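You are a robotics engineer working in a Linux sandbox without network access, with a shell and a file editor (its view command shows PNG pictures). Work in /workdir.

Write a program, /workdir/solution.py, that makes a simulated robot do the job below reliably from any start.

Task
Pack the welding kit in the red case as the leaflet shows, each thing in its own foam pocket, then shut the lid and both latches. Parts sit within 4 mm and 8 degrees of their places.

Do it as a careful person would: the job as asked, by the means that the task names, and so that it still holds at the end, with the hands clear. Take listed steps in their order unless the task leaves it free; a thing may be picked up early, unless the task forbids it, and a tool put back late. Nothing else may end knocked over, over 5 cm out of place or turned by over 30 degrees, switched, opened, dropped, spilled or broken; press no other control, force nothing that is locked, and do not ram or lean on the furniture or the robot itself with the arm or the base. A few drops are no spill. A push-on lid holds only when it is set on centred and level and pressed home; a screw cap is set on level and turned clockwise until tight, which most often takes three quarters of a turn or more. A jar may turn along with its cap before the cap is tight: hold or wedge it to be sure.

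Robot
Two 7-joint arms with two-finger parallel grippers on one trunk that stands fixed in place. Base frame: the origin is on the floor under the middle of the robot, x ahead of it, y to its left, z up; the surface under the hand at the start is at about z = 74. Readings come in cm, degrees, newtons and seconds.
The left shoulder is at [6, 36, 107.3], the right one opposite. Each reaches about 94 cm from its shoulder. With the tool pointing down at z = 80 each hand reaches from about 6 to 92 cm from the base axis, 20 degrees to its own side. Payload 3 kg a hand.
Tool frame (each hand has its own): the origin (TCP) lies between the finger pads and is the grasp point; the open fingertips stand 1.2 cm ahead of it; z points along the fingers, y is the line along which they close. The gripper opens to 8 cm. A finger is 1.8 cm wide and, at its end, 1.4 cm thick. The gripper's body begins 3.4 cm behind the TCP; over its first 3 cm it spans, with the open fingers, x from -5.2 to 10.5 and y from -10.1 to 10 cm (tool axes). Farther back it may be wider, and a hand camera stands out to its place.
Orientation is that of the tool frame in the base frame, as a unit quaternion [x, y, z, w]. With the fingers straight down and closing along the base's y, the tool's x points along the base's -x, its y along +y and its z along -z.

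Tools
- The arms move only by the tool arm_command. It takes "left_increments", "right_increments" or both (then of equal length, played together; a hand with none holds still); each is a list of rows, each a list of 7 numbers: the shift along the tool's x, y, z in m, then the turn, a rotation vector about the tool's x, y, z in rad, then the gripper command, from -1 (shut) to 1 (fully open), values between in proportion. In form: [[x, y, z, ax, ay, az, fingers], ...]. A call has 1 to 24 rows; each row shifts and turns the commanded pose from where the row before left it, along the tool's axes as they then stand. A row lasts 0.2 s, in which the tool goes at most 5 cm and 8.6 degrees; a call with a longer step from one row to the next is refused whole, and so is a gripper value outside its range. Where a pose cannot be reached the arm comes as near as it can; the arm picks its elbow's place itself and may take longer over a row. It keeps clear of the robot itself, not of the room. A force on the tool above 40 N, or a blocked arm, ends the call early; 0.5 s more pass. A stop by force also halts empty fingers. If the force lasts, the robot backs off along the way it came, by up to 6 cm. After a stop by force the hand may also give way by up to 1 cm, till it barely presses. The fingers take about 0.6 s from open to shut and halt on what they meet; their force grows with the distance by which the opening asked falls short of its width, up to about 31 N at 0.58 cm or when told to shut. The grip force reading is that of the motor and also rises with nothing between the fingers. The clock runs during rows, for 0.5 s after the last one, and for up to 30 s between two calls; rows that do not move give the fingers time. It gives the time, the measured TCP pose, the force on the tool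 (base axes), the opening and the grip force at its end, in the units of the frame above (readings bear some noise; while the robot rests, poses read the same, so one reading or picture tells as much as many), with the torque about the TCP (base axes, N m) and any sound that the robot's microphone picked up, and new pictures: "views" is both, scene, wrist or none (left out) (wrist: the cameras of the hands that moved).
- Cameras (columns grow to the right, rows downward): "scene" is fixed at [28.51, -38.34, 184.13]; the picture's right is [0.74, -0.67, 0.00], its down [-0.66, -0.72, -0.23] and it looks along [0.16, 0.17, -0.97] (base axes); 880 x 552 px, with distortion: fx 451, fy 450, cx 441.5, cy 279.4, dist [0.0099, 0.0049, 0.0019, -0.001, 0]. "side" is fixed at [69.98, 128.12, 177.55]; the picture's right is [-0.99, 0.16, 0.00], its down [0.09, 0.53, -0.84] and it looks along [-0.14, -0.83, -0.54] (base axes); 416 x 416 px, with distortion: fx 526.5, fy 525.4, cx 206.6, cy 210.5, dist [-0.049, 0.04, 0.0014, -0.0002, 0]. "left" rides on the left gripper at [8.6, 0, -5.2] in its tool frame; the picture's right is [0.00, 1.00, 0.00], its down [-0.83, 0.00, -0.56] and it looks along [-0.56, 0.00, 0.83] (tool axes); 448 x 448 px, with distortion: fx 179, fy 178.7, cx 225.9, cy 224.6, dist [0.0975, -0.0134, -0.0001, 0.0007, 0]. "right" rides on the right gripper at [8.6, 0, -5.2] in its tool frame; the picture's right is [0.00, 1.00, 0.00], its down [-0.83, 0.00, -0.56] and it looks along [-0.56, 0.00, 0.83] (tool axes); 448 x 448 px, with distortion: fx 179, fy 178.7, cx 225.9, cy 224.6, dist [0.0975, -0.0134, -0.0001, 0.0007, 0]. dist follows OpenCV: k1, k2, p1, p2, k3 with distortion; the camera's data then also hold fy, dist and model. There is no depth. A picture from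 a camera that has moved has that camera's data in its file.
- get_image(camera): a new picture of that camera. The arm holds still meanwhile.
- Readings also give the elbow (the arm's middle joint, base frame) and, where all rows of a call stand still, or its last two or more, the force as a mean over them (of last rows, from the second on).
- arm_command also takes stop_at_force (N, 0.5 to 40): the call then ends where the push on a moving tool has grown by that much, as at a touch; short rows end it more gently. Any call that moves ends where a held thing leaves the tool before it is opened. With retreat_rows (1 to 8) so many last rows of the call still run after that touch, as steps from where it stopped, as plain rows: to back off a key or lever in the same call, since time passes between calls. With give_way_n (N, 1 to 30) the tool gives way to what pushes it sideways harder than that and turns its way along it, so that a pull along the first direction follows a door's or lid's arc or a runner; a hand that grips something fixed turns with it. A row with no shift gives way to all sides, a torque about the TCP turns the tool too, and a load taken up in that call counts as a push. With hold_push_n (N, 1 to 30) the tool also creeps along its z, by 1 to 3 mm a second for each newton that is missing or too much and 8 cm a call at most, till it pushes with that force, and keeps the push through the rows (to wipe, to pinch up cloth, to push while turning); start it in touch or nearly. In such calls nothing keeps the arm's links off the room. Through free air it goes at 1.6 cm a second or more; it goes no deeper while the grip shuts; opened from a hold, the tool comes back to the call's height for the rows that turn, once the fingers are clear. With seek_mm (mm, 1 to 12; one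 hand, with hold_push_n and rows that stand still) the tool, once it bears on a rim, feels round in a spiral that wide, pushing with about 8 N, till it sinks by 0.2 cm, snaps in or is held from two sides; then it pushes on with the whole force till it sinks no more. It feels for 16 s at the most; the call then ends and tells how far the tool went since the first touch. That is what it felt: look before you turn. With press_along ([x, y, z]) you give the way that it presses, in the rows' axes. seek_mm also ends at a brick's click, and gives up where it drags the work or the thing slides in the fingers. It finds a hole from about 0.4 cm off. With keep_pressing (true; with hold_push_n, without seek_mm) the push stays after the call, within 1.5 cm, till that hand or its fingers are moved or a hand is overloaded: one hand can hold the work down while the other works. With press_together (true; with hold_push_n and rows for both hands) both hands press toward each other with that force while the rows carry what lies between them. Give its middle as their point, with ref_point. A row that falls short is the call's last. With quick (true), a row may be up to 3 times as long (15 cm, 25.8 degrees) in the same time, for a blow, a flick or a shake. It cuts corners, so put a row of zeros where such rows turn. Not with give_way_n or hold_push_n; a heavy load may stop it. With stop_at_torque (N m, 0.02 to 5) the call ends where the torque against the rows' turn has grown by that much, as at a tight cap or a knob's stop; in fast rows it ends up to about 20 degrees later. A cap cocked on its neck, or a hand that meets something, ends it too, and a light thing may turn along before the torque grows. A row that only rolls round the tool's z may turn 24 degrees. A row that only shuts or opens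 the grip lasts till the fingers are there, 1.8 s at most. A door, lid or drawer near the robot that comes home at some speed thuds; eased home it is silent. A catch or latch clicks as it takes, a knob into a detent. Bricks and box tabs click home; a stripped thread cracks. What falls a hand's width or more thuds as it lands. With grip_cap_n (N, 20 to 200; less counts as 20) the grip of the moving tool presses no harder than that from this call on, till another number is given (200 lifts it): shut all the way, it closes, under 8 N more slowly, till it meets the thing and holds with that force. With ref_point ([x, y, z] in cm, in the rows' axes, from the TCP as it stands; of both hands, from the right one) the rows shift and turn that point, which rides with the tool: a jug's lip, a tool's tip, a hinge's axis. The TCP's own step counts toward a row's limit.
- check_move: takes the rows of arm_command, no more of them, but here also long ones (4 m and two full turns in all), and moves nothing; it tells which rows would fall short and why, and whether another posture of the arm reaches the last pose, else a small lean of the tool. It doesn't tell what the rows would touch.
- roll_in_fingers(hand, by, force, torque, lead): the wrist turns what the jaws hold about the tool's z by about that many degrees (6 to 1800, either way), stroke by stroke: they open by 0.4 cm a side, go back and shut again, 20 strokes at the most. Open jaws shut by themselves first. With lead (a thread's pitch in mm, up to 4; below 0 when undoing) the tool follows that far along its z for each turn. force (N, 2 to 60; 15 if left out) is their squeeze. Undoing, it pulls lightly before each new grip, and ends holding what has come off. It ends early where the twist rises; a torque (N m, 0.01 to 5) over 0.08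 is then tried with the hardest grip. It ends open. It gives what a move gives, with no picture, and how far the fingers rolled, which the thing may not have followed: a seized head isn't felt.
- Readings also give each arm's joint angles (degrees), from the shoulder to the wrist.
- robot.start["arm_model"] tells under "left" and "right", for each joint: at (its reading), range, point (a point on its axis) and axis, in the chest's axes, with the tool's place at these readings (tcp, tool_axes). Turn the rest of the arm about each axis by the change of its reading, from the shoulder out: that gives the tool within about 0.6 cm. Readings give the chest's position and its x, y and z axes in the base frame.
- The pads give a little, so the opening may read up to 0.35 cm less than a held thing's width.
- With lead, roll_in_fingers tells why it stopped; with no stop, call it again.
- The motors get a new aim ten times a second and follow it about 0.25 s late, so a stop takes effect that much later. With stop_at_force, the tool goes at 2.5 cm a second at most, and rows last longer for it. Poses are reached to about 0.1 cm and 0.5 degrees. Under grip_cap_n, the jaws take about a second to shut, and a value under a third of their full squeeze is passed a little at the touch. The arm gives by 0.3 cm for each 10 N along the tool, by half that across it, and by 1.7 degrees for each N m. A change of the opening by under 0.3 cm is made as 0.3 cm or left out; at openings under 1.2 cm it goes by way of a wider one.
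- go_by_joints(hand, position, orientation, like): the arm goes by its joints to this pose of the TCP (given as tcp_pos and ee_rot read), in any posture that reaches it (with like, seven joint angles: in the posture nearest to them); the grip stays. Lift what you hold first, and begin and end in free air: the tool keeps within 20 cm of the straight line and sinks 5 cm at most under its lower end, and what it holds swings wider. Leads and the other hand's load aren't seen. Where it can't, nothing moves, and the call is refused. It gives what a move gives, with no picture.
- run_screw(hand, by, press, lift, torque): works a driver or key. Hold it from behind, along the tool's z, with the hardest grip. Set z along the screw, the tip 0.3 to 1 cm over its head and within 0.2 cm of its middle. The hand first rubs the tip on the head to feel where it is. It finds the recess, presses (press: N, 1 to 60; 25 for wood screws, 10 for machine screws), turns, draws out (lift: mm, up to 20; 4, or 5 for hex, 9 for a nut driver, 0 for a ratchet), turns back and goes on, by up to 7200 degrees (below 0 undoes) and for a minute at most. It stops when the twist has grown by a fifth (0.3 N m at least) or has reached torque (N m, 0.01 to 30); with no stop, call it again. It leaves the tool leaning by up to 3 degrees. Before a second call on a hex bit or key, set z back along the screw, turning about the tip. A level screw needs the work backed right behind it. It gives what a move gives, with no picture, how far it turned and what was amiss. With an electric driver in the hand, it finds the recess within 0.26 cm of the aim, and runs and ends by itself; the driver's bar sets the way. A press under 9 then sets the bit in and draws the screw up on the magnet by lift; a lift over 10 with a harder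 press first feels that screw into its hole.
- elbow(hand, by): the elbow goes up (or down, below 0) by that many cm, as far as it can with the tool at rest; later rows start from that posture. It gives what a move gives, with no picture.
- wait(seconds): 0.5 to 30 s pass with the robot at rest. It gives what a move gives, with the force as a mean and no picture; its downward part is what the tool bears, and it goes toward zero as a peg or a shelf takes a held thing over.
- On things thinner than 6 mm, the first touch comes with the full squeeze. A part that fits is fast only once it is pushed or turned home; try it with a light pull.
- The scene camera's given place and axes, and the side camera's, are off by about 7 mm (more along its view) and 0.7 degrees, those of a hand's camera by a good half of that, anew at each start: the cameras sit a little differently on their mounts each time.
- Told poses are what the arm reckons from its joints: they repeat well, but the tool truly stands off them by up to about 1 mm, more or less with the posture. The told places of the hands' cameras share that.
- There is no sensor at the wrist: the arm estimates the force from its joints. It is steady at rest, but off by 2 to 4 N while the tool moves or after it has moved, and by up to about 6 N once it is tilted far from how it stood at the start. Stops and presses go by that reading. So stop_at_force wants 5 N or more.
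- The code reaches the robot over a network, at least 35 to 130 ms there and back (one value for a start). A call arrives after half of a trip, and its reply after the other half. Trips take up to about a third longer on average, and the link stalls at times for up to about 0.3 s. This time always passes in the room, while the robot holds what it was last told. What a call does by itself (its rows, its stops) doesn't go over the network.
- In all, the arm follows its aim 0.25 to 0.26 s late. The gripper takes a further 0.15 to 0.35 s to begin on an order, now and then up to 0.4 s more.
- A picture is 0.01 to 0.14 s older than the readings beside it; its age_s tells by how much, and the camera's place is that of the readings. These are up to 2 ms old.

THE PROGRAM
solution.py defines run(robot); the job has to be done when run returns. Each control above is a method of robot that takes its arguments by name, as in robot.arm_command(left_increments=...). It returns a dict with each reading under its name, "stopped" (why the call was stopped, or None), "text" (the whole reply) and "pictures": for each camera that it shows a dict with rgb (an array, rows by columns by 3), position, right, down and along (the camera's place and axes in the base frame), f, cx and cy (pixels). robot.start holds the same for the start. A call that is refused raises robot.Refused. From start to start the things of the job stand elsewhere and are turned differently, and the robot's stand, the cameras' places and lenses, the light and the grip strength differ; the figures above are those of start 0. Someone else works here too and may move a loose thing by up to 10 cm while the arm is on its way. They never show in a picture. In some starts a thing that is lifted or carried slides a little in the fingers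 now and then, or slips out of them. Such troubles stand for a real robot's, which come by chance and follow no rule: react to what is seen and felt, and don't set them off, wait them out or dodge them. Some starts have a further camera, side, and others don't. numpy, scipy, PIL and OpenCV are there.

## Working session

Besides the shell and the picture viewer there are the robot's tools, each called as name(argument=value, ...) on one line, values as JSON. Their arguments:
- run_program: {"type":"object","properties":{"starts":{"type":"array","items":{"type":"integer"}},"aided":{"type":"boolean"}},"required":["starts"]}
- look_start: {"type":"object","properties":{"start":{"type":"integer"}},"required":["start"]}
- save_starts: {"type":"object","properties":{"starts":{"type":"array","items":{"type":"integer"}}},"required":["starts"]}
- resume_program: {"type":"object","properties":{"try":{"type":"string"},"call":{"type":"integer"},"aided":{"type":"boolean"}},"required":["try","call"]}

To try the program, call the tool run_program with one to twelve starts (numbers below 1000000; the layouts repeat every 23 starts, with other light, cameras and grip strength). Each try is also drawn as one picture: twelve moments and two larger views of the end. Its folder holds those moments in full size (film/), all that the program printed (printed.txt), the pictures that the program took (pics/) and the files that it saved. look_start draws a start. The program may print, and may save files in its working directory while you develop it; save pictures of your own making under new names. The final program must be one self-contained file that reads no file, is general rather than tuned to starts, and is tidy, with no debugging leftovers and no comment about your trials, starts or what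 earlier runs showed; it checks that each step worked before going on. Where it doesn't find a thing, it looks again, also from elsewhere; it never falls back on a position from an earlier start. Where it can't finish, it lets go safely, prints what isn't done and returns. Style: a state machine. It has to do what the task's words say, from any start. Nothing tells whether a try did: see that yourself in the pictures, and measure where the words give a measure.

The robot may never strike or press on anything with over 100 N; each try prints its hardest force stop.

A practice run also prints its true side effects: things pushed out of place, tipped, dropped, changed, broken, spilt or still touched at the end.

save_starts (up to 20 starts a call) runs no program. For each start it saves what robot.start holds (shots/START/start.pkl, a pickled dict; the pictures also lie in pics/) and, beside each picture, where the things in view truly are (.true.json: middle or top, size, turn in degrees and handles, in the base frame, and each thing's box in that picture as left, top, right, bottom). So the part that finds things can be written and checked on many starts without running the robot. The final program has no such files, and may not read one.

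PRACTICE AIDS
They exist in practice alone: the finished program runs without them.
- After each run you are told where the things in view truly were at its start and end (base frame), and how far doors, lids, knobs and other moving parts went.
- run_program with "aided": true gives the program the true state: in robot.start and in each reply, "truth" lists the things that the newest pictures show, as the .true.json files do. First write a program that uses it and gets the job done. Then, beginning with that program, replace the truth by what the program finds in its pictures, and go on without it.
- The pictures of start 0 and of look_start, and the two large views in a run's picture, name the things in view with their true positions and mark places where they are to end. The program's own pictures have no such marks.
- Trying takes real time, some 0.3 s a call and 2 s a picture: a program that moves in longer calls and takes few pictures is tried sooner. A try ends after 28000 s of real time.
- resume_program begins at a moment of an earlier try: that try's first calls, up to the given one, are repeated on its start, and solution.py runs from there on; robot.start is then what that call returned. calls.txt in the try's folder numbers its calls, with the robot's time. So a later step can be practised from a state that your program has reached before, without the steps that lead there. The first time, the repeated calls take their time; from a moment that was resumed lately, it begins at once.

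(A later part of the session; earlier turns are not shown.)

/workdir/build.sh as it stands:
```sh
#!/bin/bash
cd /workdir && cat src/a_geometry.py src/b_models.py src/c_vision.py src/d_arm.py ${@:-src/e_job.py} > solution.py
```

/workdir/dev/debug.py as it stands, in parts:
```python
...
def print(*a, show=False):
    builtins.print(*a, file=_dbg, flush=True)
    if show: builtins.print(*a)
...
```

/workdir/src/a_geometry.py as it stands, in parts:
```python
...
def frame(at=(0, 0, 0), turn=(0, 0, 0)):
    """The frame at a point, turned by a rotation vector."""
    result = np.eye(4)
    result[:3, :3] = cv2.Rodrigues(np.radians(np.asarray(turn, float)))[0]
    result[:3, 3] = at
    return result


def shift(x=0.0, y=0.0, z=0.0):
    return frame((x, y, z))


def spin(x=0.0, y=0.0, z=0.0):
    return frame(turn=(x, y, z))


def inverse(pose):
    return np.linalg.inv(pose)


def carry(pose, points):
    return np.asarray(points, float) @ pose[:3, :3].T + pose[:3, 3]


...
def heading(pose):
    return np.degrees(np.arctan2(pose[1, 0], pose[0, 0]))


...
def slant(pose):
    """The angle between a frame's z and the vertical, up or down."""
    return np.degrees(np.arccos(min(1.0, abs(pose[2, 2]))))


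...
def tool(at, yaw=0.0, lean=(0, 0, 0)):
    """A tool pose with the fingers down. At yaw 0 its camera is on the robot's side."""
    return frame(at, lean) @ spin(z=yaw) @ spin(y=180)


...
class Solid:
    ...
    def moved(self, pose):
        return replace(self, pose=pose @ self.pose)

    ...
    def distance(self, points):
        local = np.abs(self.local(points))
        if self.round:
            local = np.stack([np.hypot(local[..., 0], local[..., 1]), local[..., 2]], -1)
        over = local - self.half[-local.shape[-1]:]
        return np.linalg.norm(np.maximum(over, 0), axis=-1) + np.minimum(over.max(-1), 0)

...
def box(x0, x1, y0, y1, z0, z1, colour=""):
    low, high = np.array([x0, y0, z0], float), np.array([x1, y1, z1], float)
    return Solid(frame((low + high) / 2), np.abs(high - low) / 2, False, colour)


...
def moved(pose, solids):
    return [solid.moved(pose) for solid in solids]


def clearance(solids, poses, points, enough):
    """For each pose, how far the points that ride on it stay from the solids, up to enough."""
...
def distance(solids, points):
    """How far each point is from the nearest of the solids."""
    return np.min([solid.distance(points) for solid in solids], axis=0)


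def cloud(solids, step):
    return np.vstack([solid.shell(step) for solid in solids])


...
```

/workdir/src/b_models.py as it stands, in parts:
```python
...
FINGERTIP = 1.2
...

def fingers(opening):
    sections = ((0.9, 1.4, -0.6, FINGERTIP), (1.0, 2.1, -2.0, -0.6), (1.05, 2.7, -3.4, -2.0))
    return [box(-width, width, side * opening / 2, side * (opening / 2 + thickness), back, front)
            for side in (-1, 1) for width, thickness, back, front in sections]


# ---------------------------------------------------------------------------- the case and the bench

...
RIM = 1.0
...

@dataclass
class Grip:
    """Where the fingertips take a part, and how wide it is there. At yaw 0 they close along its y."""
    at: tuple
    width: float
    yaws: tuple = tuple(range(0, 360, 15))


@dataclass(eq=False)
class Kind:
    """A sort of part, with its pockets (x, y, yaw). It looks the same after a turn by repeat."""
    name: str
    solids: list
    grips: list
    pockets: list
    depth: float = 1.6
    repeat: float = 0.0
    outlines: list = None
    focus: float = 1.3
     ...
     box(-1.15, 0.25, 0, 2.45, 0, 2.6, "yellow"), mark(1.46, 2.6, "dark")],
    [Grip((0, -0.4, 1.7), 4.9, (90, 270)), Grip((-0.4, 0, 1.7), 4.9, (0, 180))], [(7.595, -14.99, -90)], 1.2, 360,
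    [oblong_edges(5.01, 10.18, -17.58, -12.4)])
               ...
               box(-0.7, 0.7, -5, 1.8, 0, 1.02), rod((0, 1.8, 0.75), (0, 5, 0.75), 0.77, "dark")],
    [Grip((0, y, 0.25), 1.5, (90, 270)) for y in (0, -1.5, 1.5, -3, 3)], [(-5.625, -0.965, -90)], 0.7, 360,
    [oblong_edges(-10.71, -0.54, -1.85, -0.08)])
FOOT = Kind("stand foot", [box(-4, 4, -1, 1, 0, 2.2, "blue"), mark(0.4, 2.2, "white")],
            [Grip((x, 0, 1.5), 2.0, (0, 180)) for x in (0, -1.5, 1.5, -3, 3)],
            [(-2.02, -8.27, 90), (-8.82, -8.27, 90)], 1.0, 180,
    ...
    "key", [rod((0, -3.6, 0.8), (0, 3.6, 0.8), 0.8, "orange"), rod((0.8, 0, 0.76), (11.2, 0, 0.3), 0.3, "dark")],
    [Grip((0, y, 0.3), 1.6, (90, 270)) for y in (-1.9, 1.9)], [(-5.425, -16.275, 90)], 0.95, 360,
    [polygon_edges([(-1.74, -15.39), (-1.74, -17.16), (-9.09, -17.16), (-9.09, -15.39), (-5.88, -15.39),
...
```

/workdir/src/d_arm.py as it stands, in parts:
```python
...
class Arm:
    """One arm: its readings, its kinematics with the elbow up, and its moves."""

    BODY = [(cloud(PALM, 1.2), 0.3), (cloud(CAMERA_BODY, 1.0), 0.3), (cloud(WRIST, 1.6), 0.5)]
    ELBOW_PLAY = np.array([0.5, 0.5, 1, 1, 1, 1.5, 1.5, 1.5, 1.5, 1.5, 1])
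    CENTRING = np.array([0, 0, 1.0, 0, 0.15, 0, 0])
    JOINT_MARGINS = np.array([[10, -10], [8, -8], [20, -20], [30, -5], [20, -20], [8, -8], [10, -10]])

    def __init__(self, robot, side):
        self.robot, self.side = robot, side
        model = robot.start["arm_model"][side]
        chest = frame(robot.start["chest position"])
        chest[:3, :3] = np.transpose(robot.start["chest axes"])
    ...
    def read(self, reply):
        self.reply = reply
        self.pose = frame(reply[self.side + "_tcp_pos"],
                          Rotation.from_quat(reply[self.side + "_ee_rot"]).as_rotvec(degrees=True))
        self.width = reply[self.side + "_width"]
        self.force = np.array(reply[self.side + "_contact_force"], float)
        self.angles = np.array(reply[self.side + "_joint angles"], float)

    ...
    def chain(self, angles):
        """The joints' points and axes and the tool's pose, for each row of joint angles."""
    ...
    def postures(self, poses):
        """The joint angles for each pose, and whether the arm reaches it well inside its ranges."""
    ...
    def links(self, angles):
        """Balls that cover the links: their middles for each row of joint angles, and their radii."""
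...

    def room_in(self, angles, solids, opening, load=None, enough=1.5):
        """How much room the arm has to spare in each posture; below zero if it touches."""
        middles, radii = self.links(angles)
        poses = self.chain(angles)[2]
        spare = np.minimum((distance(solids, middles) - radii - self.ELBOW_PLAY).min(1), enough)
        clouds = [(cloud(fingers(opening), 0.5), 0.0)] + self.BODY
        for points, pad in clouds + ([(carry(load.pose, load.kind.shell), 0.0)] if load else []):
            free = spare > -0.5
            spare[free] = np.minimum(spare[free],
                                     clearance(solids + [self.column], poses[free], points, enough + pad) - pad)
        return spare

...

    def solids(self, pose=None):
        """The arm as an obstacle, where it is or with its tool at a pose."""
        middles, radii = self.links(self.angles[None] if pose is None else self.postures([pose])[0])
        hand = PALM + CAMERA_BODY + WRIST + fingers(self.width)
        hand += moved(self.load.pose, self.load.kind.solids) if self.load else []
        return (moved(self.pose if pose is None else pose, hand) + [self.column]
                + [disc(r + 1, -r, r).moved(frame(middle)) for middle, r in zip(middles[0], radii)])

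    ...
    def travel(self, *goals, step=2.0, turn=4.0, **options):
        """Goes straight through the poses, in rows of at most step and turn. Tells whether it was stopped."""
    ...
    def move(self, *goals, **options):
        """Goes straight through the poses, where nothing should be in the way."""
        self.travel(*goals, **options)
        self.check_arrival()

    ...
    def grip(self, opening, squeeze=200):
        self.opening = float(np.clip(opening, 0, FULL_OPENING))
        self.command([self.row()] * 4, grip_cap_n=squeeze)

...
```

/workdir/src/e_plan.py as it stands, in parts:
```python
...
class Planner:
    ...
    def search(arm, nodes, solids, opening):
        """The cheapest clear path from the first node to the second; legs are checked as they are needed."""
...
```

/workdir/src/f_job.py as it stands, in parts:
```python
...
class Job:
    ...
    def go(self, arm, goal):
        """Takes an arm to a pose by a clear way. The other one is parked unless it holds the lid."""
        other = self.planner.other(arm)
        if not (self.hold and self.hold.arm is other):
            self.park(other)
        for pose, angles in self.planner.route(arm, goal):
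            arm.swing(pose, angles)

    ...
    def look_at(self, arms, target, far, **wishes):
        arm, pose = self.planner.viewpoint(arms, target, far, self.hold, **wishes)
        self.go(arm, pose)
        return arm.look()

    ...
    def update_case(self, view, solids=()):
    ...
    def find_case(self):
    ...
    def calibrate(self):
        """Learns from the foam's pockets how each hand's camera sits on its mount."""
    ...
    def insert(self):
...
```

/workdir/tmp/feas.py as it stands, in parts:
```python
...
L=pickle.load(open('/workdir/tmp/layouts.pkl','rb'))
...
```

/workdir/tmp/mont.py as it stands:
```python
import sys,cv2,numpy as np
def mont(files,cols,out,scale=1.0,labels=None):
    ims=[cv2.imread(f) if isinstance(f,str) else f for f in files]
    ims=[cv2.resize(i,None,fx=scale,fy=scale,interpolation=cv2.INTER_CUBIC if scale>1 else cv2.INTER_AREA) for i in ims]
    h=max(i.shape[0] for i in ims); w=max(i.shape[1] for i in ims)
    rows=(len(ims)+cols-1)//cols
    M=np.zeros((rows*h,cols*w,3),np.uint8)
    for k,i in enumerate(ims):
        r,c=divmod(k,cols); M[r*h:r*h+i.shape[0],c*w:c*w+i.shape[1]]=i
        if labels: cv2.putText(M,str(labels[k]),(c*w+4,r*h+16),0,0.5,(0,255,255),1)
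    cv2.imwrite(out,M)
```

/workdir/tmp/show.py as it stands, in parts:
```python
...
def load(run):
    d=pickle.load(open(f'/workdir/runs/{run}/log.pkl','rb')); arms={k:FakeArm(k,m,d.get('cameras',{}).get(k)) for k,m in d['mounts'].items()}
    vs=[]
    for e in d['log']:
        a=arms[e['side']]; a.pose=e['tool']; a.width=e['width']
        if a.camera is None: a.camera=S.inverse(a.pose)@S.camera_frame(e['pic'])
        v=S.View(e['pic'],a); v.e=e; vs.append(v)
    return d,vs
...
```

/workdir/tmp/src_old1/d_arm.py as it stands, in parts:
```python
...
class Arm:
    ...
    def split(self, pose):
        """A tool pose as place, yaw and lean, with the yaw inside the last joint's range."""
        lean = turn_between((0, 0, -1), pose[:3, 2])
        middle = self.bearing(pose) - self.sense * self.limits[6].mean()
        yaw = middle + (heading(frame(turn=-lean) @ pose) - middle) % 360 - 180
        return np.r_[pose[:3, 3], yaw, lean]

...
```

View /workdir/tmp/m.png

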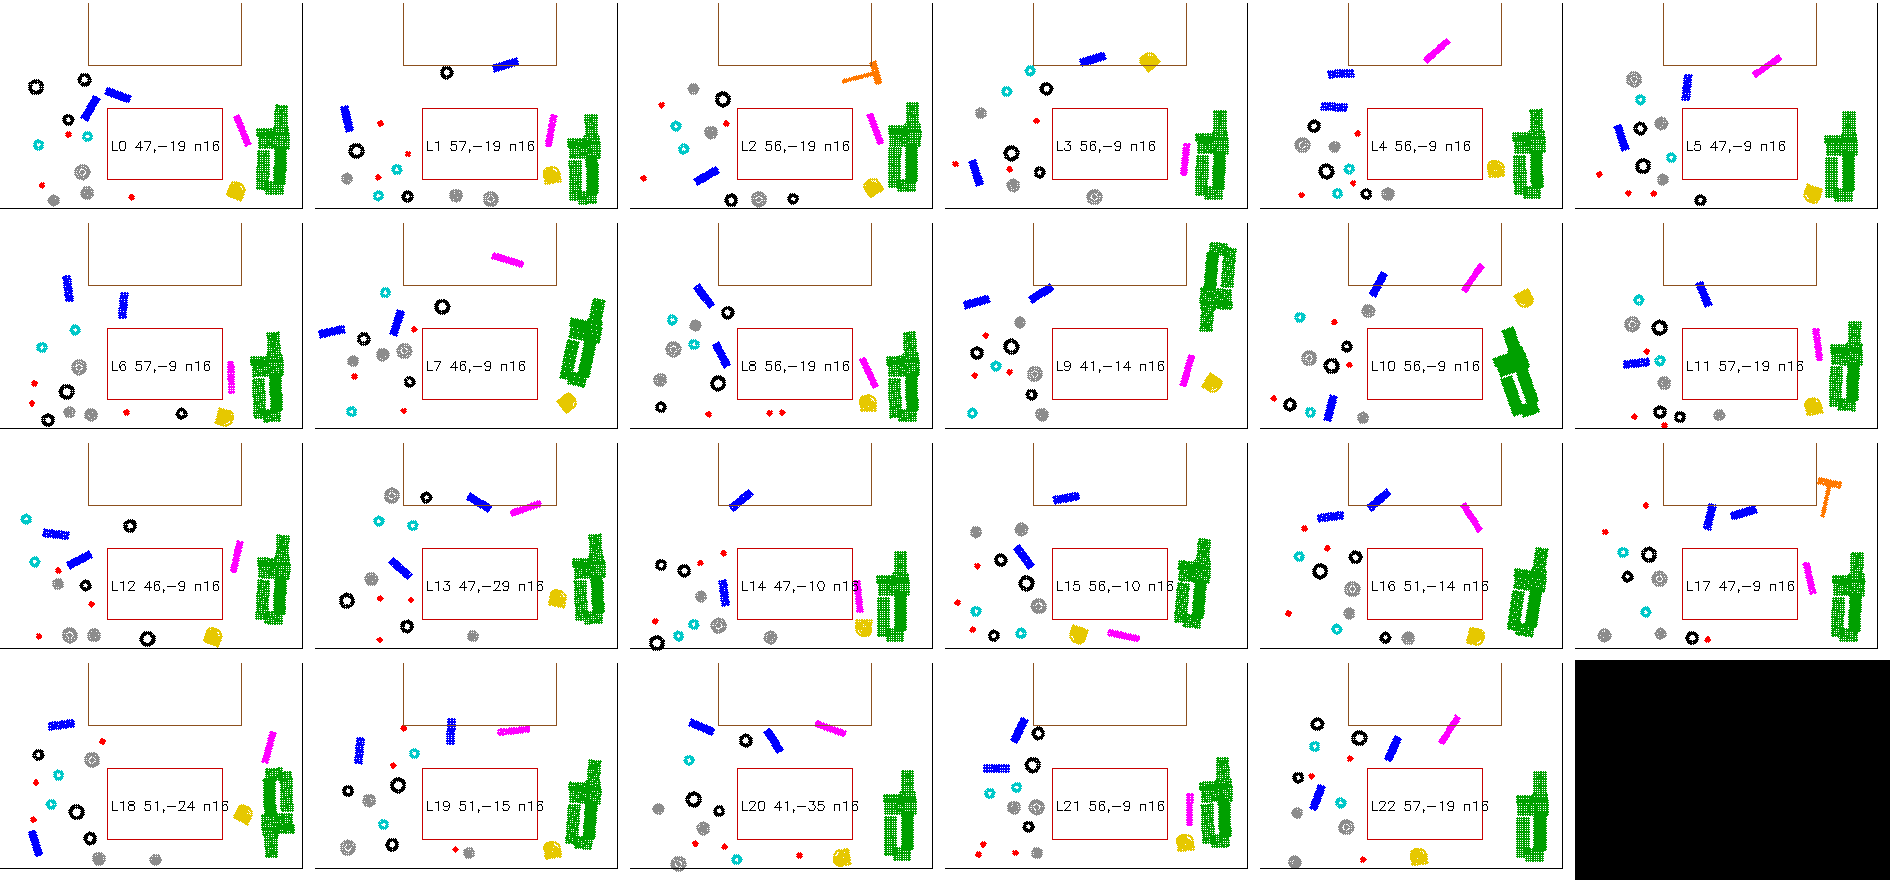

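```bash
cd /workdir/tmp; cat > t22.py <<'E'
from feas import *
import glob,json,re
keys={}
for f in glob.glob('/workdir/shots/*/pics/*.true.json')+glob.glob('/workdir/shots/*/*.true.json'):
    k=int(f.split('/')[3])%23; d=json.load(open(f)); d=d if isinstance(d,list) else d.get('things',d)
    for t in d:
        if 'key' in t['name']: keys[k]=t
for f in sorted(glob.glob('/workdir/runs/*/log.pkl')):
    k=int(re.search(r'start(\d+)',f).group(1))%23
    if k in keys: continue
    try: d=pickle.load(open(f,'rb')); log=d['log']
    except Exception as e: continue
    for e in log:
        for t in e.get('truth') or []:
            if 'key' in t['name'] and k not in keys: keys[k]=t
print(list(keys.values())[0])
for k in sorted(keys):
    t=keys[k]; c=L[k]['case']; print(k,(np.array(t['centre'][:2])-c[:2,3]).round(),t.get('yaw'),end=' | ')
pickle.dump(keys,open('keys.pkl','wb'))
E
python3 t22.py
```

```text
{'name': 'orange die key', 'centre': [75.7, -37.9, 74.8], 'size': [12.0, 7.2, 1.6], 'yaw': 168.0, 'tilt': 0, 'foot_top_z': [74.0, 75.6]}
2 [ 22. -22.] 104.0 | 13 [ 24. -29.] 180.0 | 16 [ 22. -34.] 125.0 | 17 [ 29. -29.] 168.0 | 
```

```bash
cd /workdir; for s in $(seq 100 111); do echo -n "L$((s%23)): "; cat runs/015_start$s/printed.txt runs/015_start$s/debug.txt 2>/dev/null | grep -o "key([-0-9,]*)" | sort -u | tr '\n' ' '; echo; done; cat dev/k2.py; cat tmp/t13.py; python3 -c "
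import sys; sys.path.insert(0,'tmp')
from mont import mont
import cv2,json,numpy as np,pickle
L=pickle.load(open('tmp/layouts.pkl','rb')); ims=[]
for k in range(23):
    j=json.load(open(f'shots/{k}/pics/000_scene.json')); im=cv2.imread(f'shots/{k}/pics/000_scene.png'); c=L[k]['case']
    V,U=np.meshgrid(np.arange(35,-46,-.27),np.arange(48,10,-.27)); P=np.stack([U+c[0,3],V+c[1,3],U*0+74.8],-1)-j['position']
    z=P@j['along']; x=P@j['right']/z*j['f']+j['cx']; y=P@j['down']/z*j['f']+j['cy']
    ims.append(cv2.remap(im,x.astype(np.float32),y.astype(np.float32),cv2.INTER_LINEAR))
mont(ims,6,'tmp/m.png',1,list(range(23)))
"
```

```text
L8: key(21,-32,11) 
L9: 
L10: 
L11: key(19,-14,-89) 
L12: 
L13: key(20,-28,0) 
L14: 
L15: 
L16: key(18,-30,-54) 
L17: key(24,-28,-10) 
L18: key(22,-22,16) 
L19: key(19,-34,28) 

SKIP = set()
Job.pocket = property(lambda s: [p for p in s.scene.empty_pockets() if p not in SKIP][0])
def _search(s):
    SKIP.add(s.pocket); return State.CHOOSE
Job.search = _search
_choose = Job.choose
def choose(s):
    if not [p for p in s.scene.empty_pockets() if p not in SKIP]: return State.DONE
    TRIES[s.pocket] = TRIES.get(s.pocket, 0) + 1
    if TRIES[s.pocket] > 4:
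        SKIP.add(s.pocket); return State.CHOOSE
    return _choose(s)
TRIES = {}
Planner.lid_holds = lambda s, *a: []
Job.choose = choose
def _recover(s):
    s.setbacks += 1
    if s.setbacks > 12: return State.DONE
    if not s.plan:
        SKIP.add(s.pocket); return State.CHOOSE
    arm = s.plan.arm; arm.look(); print('   truth', [(t['name'], t['centre'], t.get('tilt')) for t in arm.reply['truth'] if s.pocket.kind.name.split()[-1] in t['name']], arm.pose[:3,3])
    if arm.load:
        arm.grip(arm.load.width + .6); arm.load = None
    arm.travel(shift(z=6) @ arm.aim); arm.look(); SKIP.add(s.pocket); return State.CHOOSE
Job.recover = _recover
import sys; sys.path.insert(0,'/workdir/tmp')
from show import *
import time
np.set_printoptions(suppress=True,precision=2,linewidth=170)
d,vs=load('013_start12'); sc=S.Scene(S.level(d['case'],S.FOAM_TOP))
for grp in (vs[1:7],vs[7:13]):
    arm=grp[0].arm; arm.mount=np.eye(4)
    for k in range(1,7):
        f=sc.fit_case(grp[:k],(8,6,4,3,2,1.5),arm); sc.case=f.pose
    print(f.agreement,f.pose[:3,3],S.heading(f.pose),arm.mount[:3,3],S.turn_of(arm.mount))
sc.bench=S.level(sc.case,S.FOAM_TOP)
t=time.time(); sc.detect(vs[13:26]); print(time.time()-t)
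truth={(t['name'],tuple(t['centre'])):t for v in vs[:26] for t in v.e['truth'] or []}
for p in sc.loose:
    tt=min(truth.values(),key=lambda t:np.linalg.norm(np.array(t['centre'][:2])-p.pose[:2,3]))
    print(p.kind.name,S.carry(S.inverse(sc.bench),p.pose[:3,3]),tt['name'],p.pose[:2,3]-tt['centre'][:2])
print([(t['name'],S.carry(S.inverse(sc.bench),t['centre']).round()) for t in truth.values()])
top=S.TopView(vs[13:26],sc.bench,1.3,S.moved(sc.bench,S.FURNITURE)+S.moved(sc.case,S.TRAY+S.moved(S.lid_frame(105),S.LID)))
im=np.clip(np.exp(top.light)*110,0,255).astype(np.uint8)*top.seen
cv2.imwrite('tmp/a.png',cv2.resize(im.T[::-1,::-1],None,fx=2,fy=2))
```

View /workdir/tmp/m.png

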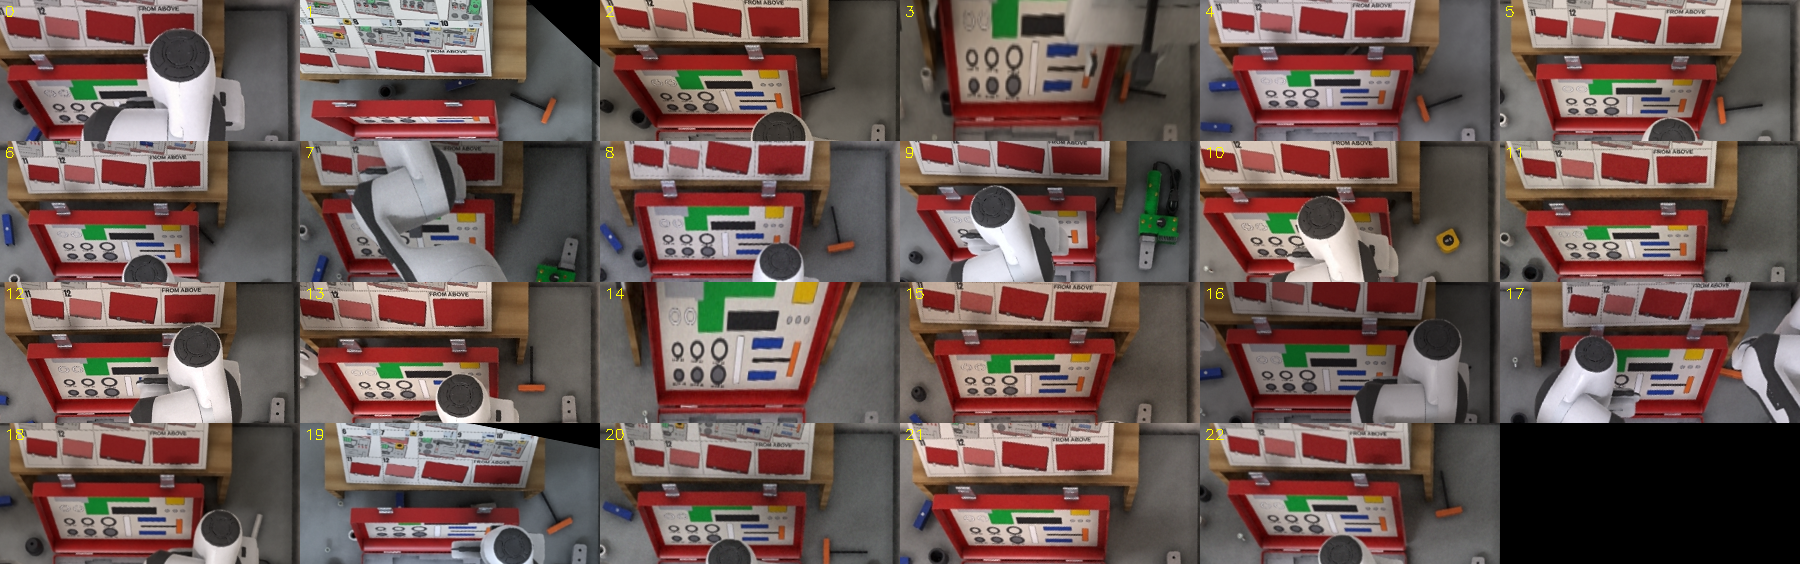

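```bash
cd /workdir; for s in $(seq 100 111); do grep -A5 "PICK marker" runs/015_start$s/printed.txt | grep -v "load\|CARRY\|INSERT\|case" | cut -c1-230 | head -5; done; cat > tmp/t23.py <<'E'
from feas import *
for s in (106,109,100,103):
    d,vs=load(f'015_start{s}')
    for n,w,p,k,c in d['notes']:
        if w=='hover' and k=='marker':
            t=vs[n].tool; g=S.shift(z=75.45-t[2,3])@t
            q=S.carry(S.inverse(c),p[:3,3]); F=S.carry(S.inverse(c)@g,[(x,y,0) for x in (-1,1) for y in (-1,1)])
            print(s,q,round(S.heading(p)),S.carry(S.inverse(c),t[:3,3]),'slant',round(S.slant(t)),'w',vs[n].e['width'],[round(float(S.distance(S.moved(c,S.TRAY),S.carry(g,S.cloud(b,.3))).min()),2) for b in (S.fingers(vs[n].e['width']),S.PALM,S.CAMERA_BODY)])
E
cd tmp; python3 t23.py
```

```text
[529s cpu57 call273] PICK marker [ -3.2 -24.7] right yaw25 slant0 skew0 open2.7 lid105.0
   #91 hover 0.76 n105 d[-0.    0.02 -0.02] r[-0.   0.  -0.2] z73.94
[497s cpu55 call263] PICK marker [ -2.7 -25.9] right yaw164 slant0 skew0 open2.7 lid105.0
   #80 hover 0.80 n119 d[-0.   -0.   -0.07] r[ 0.   0.  -0.1] z74.10
[639s cpu70 call331] PICK marker [  6.6 -26.3] right yaw6 slant0 skew0 open2.7 lid105.0
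   #103 hover 0.77 n117 d[ 0.05 -0.   -0.  ] r[-0.  0.  0.] z73.99
[570s cpu66 call315] PICK marker [  9.1 -23.6] right yaw-13 slant0 skew0 open2.7 lid105.0
   #98 hover 0.83 n115 d[ 0.02 -0.01 -0.05] r[ 0.  0. -0.] z73.94
[504s cpu61 call271] PICK marker [ -6.7 -22.6] right yaw-174 slant0 skew0 open2.1 lid105.0
   #84 hover 0.56 n119 d[-0.08 -0.    0.03] r[ 0. -0. -0.] z73.96
      call276 arm_command [] stopped in row 12 (right hand): the force on the tool changed by as much as was asked; the commanded pose now lies on the row's line, as far along as the tool got
PICK: the right arm did not get through (stopped in row 12 (right hand): the force on the tool changed by as much as was asked; the commanded pose now lies on the row's line, as far along as the tool got)
[517s cpu62 call276] RECOVER 
[578s cpu60 call305] PICK marker [-17.7  -5. ] right yaw78 slant0 skew0 open2.7 lid105.0
   #98 hover 0.83 n104 d[-0.01  0.02 -0.01] r[-0.   0.  -0.1] z73.98
[426s cpu68 call229] PICK marker [  2.5 -23.2] right yaw13 slant0 skew0 open2.7 lid105.0
   #78 hover 0.86 n119 d[ 0.01  0.   -0.03] r[ 0. -0. -0.] z73.95
      call233 arm_command [] stopped in row 12 (right hand): the force on the tool changed by as much as was asked; the commanded pose now lies on the row's line, as far along as the tool got
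PICK: the right arm did not get through (stopped in row 12 (right hand): the force on the tool changed by as much as was asked; the commanded pose now lies on the row's line, as far along as the tool got)
[433s cpu68 call233] RECOVER 
[541s cpu61 call280] PICK marker [ 18.6 -34.4] right yaw164 slant0 skew0 open2.7 lid105.0
   #87 hover 0.74 n123 d[-0.    0.    0.01] r[-0.  -0.   0.1] z73.99
106 [ -6.8 -22.6  -2.2] 96 [ -6.7 -22.6   4.4] slant 0 w 2.08 [0.16, 1.65, 2.81]
109 [  2.5 -23.2  -2.2] 103 [  2.5 -23.2   4.5] slant 0 w 2.69 [0.26, 1.66, 5.37]
100 [ -3.3 -24.5  -2.2] -66 [ -3.2 -24.6   4.5] slant 0 w 2.66 [1.3, 1.67, 8.2]
103 [  6.9 -26.2  -2.2] -83 [  6.8 -26.3   4.4] slant 0 w 2.66 [2.96, 1.67, 7.15]
```

```bash
cd /workdir; cat > dev/k4.py <<'E'

def script(s):
    s.find_case(); s.calibrate(); R, L = s.arms; sc = s.scene; arm = R
    def see():
        s.update_case(s.look_at([arm], carry(sc.case, (-3, -8, 0)), 17)); return sc.case
    see(); arm.grip(0)
    for depth, guess in ((0.3, 1.4), (0.9, 1.4), (1.5, 1.4), (2.2, 1.8), (2.9, 2.1)):
        c = sc.case
        at = lambda d, up=0: c @ tool((-1, -19.2 - d, RIM - depth + FINGERTIP + up))
        s.go(arm, at(3.1, 6)); arm.move(at(3.1), step=1); arm.travel(at(guess - .35), step=.15); p = arm.pose; f = arm.force
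        arm.move(at(3.1), at(3.1, 6), step=1); see()
        q = carry(inverse(sc.case), p[:3, 3]); print('depth', RIM - (q[2] - FINGERTIP), 'thickness', -19.2 - q[1] - arm.width / 2, 'F', f, 'moved', (sc.case - c)[:2, 3])
E
./build.sh src/e_plan.py src/f_job.py dev/debug.py dev/k4.py
```

```text
(no output)
```

run_program(starts=[12], aided=true)

```text
start 12: the program ran to its end; ended at 126 s after 68 calls; force stops 0; side effects: none; picture: runs/018_start12/film.png
truly, at the start (base frame, cm): finished welder with tied flex middle [47.9, -45.1, 76.9], turned 177.0 degrees; small cup die middle [46.1, 17.6, 75.5], turned -43.0 degrees; small nose die middle [46.6, 26.8, 75.7], turned -76.0 degrees; medium cup die middle [65.9, 2.7, 75.6], turned -102.0 degrees; medium nose die middle [29.5, 14.8, 75.8], turned -57.0 degrees; large cup die middle [28.2, -3.0, 75.7], turned -119.0 degrees; large nose die middle [29.5, 22.9, 75.9], turned -77.0 degrees; die bolt middle [39.8, 15.6, 75.6], turned -143.0 degrees; die bolt middle [51.1, 26.7, 75.6], turned -108.0 degrees; die bolt middle [29.2, 33.2, 75.6], turned 171.0 degrees; white trial coupler middle [68.3, 37.3, 75.7], turned -166.0 degrees; white trial coupler middle [54.0, 34.5, 75.7], turned 6.0 degrees; blue stand foot middle [54.6, 19.6, 75.1], turned 117.0 degrees; blue stand foot middle [63.2, 27.4, 75.1], turned -97.0 degrees; yellow tape measure middle [28.9, -25.0, 75.3], turned -111.0 degrees; pipe marker middle [55.5, -32.8, 74.7], turned -103.0 degrees
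truly, at the end (base frame, cm): finished welder with tied flex middle [47.9, -45.1, 76.9], turned 177.0 degrees; small cup die middle [46.1, 17.6, 75.5], turned -43.0 degrees; small nose die middle [46.6, 26.8, 75.7], turned -76.0 degrees; medium cup die middle [65.9, 2.7, 75.6], turned -102.0 degrees; medium nose die middle [29.5, 14.8, 75.8], turned -57.0 degrees; large cup die middle [28.2, -3.0, 75.7], turned -119.0 degrees; large nose die middle [29.5, 22.9, 75.9], turned -77.0 degrees; die bolt middle [39.8, 15.6, 75.6], turned -143.0 degrees; die bolt middle [51.1, 26.7, 75.6], turned -108.0 degrees; die bolt middle [29.2, 33.2, 75.6], turned 171.0 degrees; white trial coupler middle [68.3, 37.3, 75.7], turned -166.0 degrees; white trial coupler middle [54.0, 34.5, 75.7], turned 6.0 degrees; blue stand foot middle [54.6, 19.6, 75.1], turned 117.0 degrees; blue stand foot middle [63.2, 27.4, 75.1], turned -97.0 degrees; yellow tape measure middle [28.9, -25.0, 75.3], turned -111.0 degrees; pipe marker middle [55.5, -32.8, 74.7], turned -103.0 degrees
```

```bash
cd /workdir; grep "depth" runs/018_start12/debug.txt
```

```text
depth 0.2867004901717791 thickness 1.407467263222756 F [ -1.1 -12.4   0.9] moved [-0.03  0.04]
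depth 0.8494624658087957 thickness 1.4005748989387818 F [ -3.  -11.1   1.1] moved [0.03 0.14]
depth 1.375743774320523 thickness 1.5571352056684766 F [ -1.1 -10.6   2.5] moved [0.01 0.19]
depth 2.1246793564714723 thickness 1.9855589795648108 F [ -1.8 -12.3   1.4] moved [0.03 0.13]
depth 2.793304231081632 thickness 2.362525292161841 F [ -3.  -11.4   5.9] moved [0.02 0.24]
```

```bash
cd /workdir
cp -r src tmp/src_ctx4
python3 - <<'E'
import re
p='src/b_models.py'; s=open(p).read()
old=s[s.index('def fingers(opening):'):s.index('# ---------------------------------------------------------------------------- the case and the bench')]
new='''FINGER = [box(-0.9, 0.9, 0, 1.4, -0.6, FINGERTIP), box(-1, 1, 0, 1.8, -2.15, -0.6), box(-1.05, 1.05, 0, 2.7, -3.4, -2.15),
          box(-0.95, 0.95, -0.7, 0, -2.6, 0).moved(frame((0, 1.4, 0.1), (30, 0, 0)))]


def fingers(opening):
    return moved(shift(y=opening / 2), FINGER) + moved(spin(z=180) @ shift(y=opening / 2), FINGER)


'''
s=s.replace('\n\n'+old,new)
old=s[s.index('@dataclass\nclass Grip:'):s.index('@dataclass(eq=False)\nclass Kind')]
new='''@dataclass
class Grip:
    """Where the fingertips take a part, and how wide it is there. At yaw 0 they close along its y.

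    They may also close askew on a bar, which turns it into line, and lean sideways on a round one.
    """
    at: tuple
    width: float
    yaws: tuple = tuple(range(0, 360, 15))
    skews: tuple = ()
    leans: tuple = ()


SKEWS = (-58, -48, -35, -20, 20, 35, 48, 58)
LEANS = (-10, -5, 5, 10)


'''
s=s.replace(old,new)
s=s.replace('[Grip((0, y, 0.25), 1.5, (90, 270)) for y in (0, -1.5, 1.5, -3, 3)]','[Grip((0, y, 0.25), 1.5, (90, 270), SKEWS, LEANS) for y in (0, -1.5, 1.5, -2.8, 2.8, -4, 4)],\n   ')
s=s.replace('[Grip((x, 0, 1.5), 2.0, (0, 180)) for x in (0, -1.5, 1.5, -3, 3)]','[Grip((x, 0, 1.5), 2.0, (0, 180), SKEWS) for x in (0, -1.5, 1.5, -2.8, 2.8)]')
s=s.replace('[Grip((0, y, 0.3), 1.6, (90, 270)) for y in (-1.9, 1.9)], [(-5.425','[Grip((0, y, 0.5), 1.6, (90, 270), SKEWS) for y in (-1.7, 1.7, -2.6, 2.6)]\n    + [Grip((x, 0, 0.2), 0.6, (0, 180), SKEWS) for x in (2.6, 4.5)], [(-5.425')
s=s.replace('[Grip((0, -0.4, 1.7), 4.9, (90, 270)), Grip((-0.4, 0, 1.7), 4.9, (0, 180))], [(7.595','[Grip((0, -0.4, 1.7), 4.9, (90, 270), (-20, 20)), Grip((-0.4, 0, 1.7), 4.9, (0, 180), (-20, 20))],\n    [(7.595')
s=s.replace('   , [(-5.625','    [(-5.625')
open(p,'w').write(s)

p='src/d_arm.py'; s=open(p).read()
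old=s[s.index('    def room_in(self'):s.index('    def solids(self, pose=None):')]
new='''    def hand_room(self, poses, solids, opening, load=None, enough=1.5):
        """How much room the hand has to spare at each pose; below zero if it touches."""
        aside = np.zeros_like(poses)
        aside[:, :3, 3] = poses[:, :3, 1] * np.reshape(opening, (-1, 1)) / 2
        clouds = [(poses, *body) for body in self.BODY]
        clouds += [(poses + aside, self.FINGER, 0), ((poses - aside) @ spin(z=180), self.FINGER, 0)]
        clouds += [(poses @ load.pose, load.kind.shell, 0)] if load else []
        spare = np.full(len(poses), float(enough))
        for at, points, pad in clouds:
            free = spare > -0.5
            spare[free] = np.minimum(spare[free], clearance(solids + [self.column], at[free], points, enough + pad) - pad)
        return spare

    def link_room(self, angles, solids):
        middles, radii = self.links(angles)
        return (distance([solid for solid in solids if solid.top > middles[..., 2].min() - 15] or [self.column], middles)
                - radii - self.ELBOW_PLAY).min(1)

    def room_in(self, angles, solids, opening, load=None, enough=1.5):
        """How much room the whole arm has to spare in each posture."""
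        return np.minimum(self.link_room(angles, solids),
                          self.hand_room(self.chain(angles)[2], solids, opening, load, enough))

    def room(self, poses, solids, opening, load=None, enough=1.5):
        """How much room the whole arm has to spare at each pose; below zero where it cannot reach."""
        poses = np.reshape(poses, (-1, 4, 4))
        spare = self.hand_room(poses, solids, opening, load, enough)
        free = spare > -0.3
        if free.any():
            angles, reachable = self.postures(poses[free])
            spare[free] = np.where(reachable, np.minimum(spare[free], self.link_room(angles, solids)), -1)
        return spare

'''
s=s.replace(old,new)
s=s.replace('''        return (distance([solid for solid in solids if solid.top > middles[..., 2].min() - 15] or [self.column], middles)
                - radii - self.ELBOW_PLAY).min(1)''','''        return (distance(solids, middles) - radii - self.ELBOW_PLAY).min(1)''')
s=s.replace("    ELBOW_PLAY =","    FINGER = cloud(FINGER, 0.5)\n    ELBOW_PLAY =")
open(p,'w').write(s)
E
grep -n "MARKER = " -A5 src/b_models.py; grep -n "^FINGER" -B3 -A8 src/b_models.py | head -40
```

```text
188:MARKER = Kind(
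189-    "marker", [box(-0.75, 0.75, -5, 1.8, 1.02, 1.06, "white"), box(-0.31, 0.31, -5, 1.8, 1.06, 1.5, "white"),
190-               box(-0.7, 0.7, -5, 1.8, 0, 1.02), rod((0, 1.8, 0.75), (0, 5, 0.75), 0.77, "dark")],
191-    [Grip((0, y, 0.25), 1.5, (90, 270), SKEWS, LEANS) for y in (0, -1.5, 1.5, -2.8, 2.8, -4, 4)],
192-    [(-5.625, -0.965, -90)], 0.7, 360,
193-    [oblong_edges(-10.71, -0.54, -1.85, -0.08)])
1-
2-# ---------------------------------------------------------------------------- the hand
3-
4:FINGERTIP = 1.2
5-FULL_OPENING = 8.0
6-CAMERA_AT = np.array([8.6, 0.0, -5.2])
7-CAMERA_SLANT = 34.0
8-PALM = [box(-2.1, 2.1, -10.1, 10.1, -10, -3.4), box(-3.1, 3.1, -5, 5, -10, -6.5), box(-5.2, -2, -1.5, 1.5, -8, -4.1)]
9-CAMERA_BODY = [box(-1.3, 1.3, -1.6, 1.6, -1.9, 0).moved(frame(CAMERA_AT, (0, -CAMERA_SLANT, 0))),
10-               rod((8, 0, -7), (2.5, 0, -9.5), 0.6)]
11-WRIST = [disc(4.5, -27, -10), box(-3.2, 3.2, -9.3, 0, -14.7, -10.5), box(-1, 1, 0, 10, -12.5, -10)]
12:FINGER = [box(-0.9, 0.9, 0, 1.4, -0.6, FINGERTIP), box(-1, 1, 0, 1.8, -2.15, -0.6), box(-1.05, 1.05, 0, 2.7, -3.4, -2.15),
13-          box(-0.95, 0.95, -0.7, 0, -2.6, 0).moved(frame((0, 1.4, 0.1), (30, 0, 0)))]
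14-
15-
16-def fingers(opening):
17-    return moved(shift(y=opening / 2), FINGER) + moved(spin(z=180) @ shift(y=opening / 2), FINGER)
18-
19-
20-# ---------------------------------------------------------------------------- the case and the bench
```

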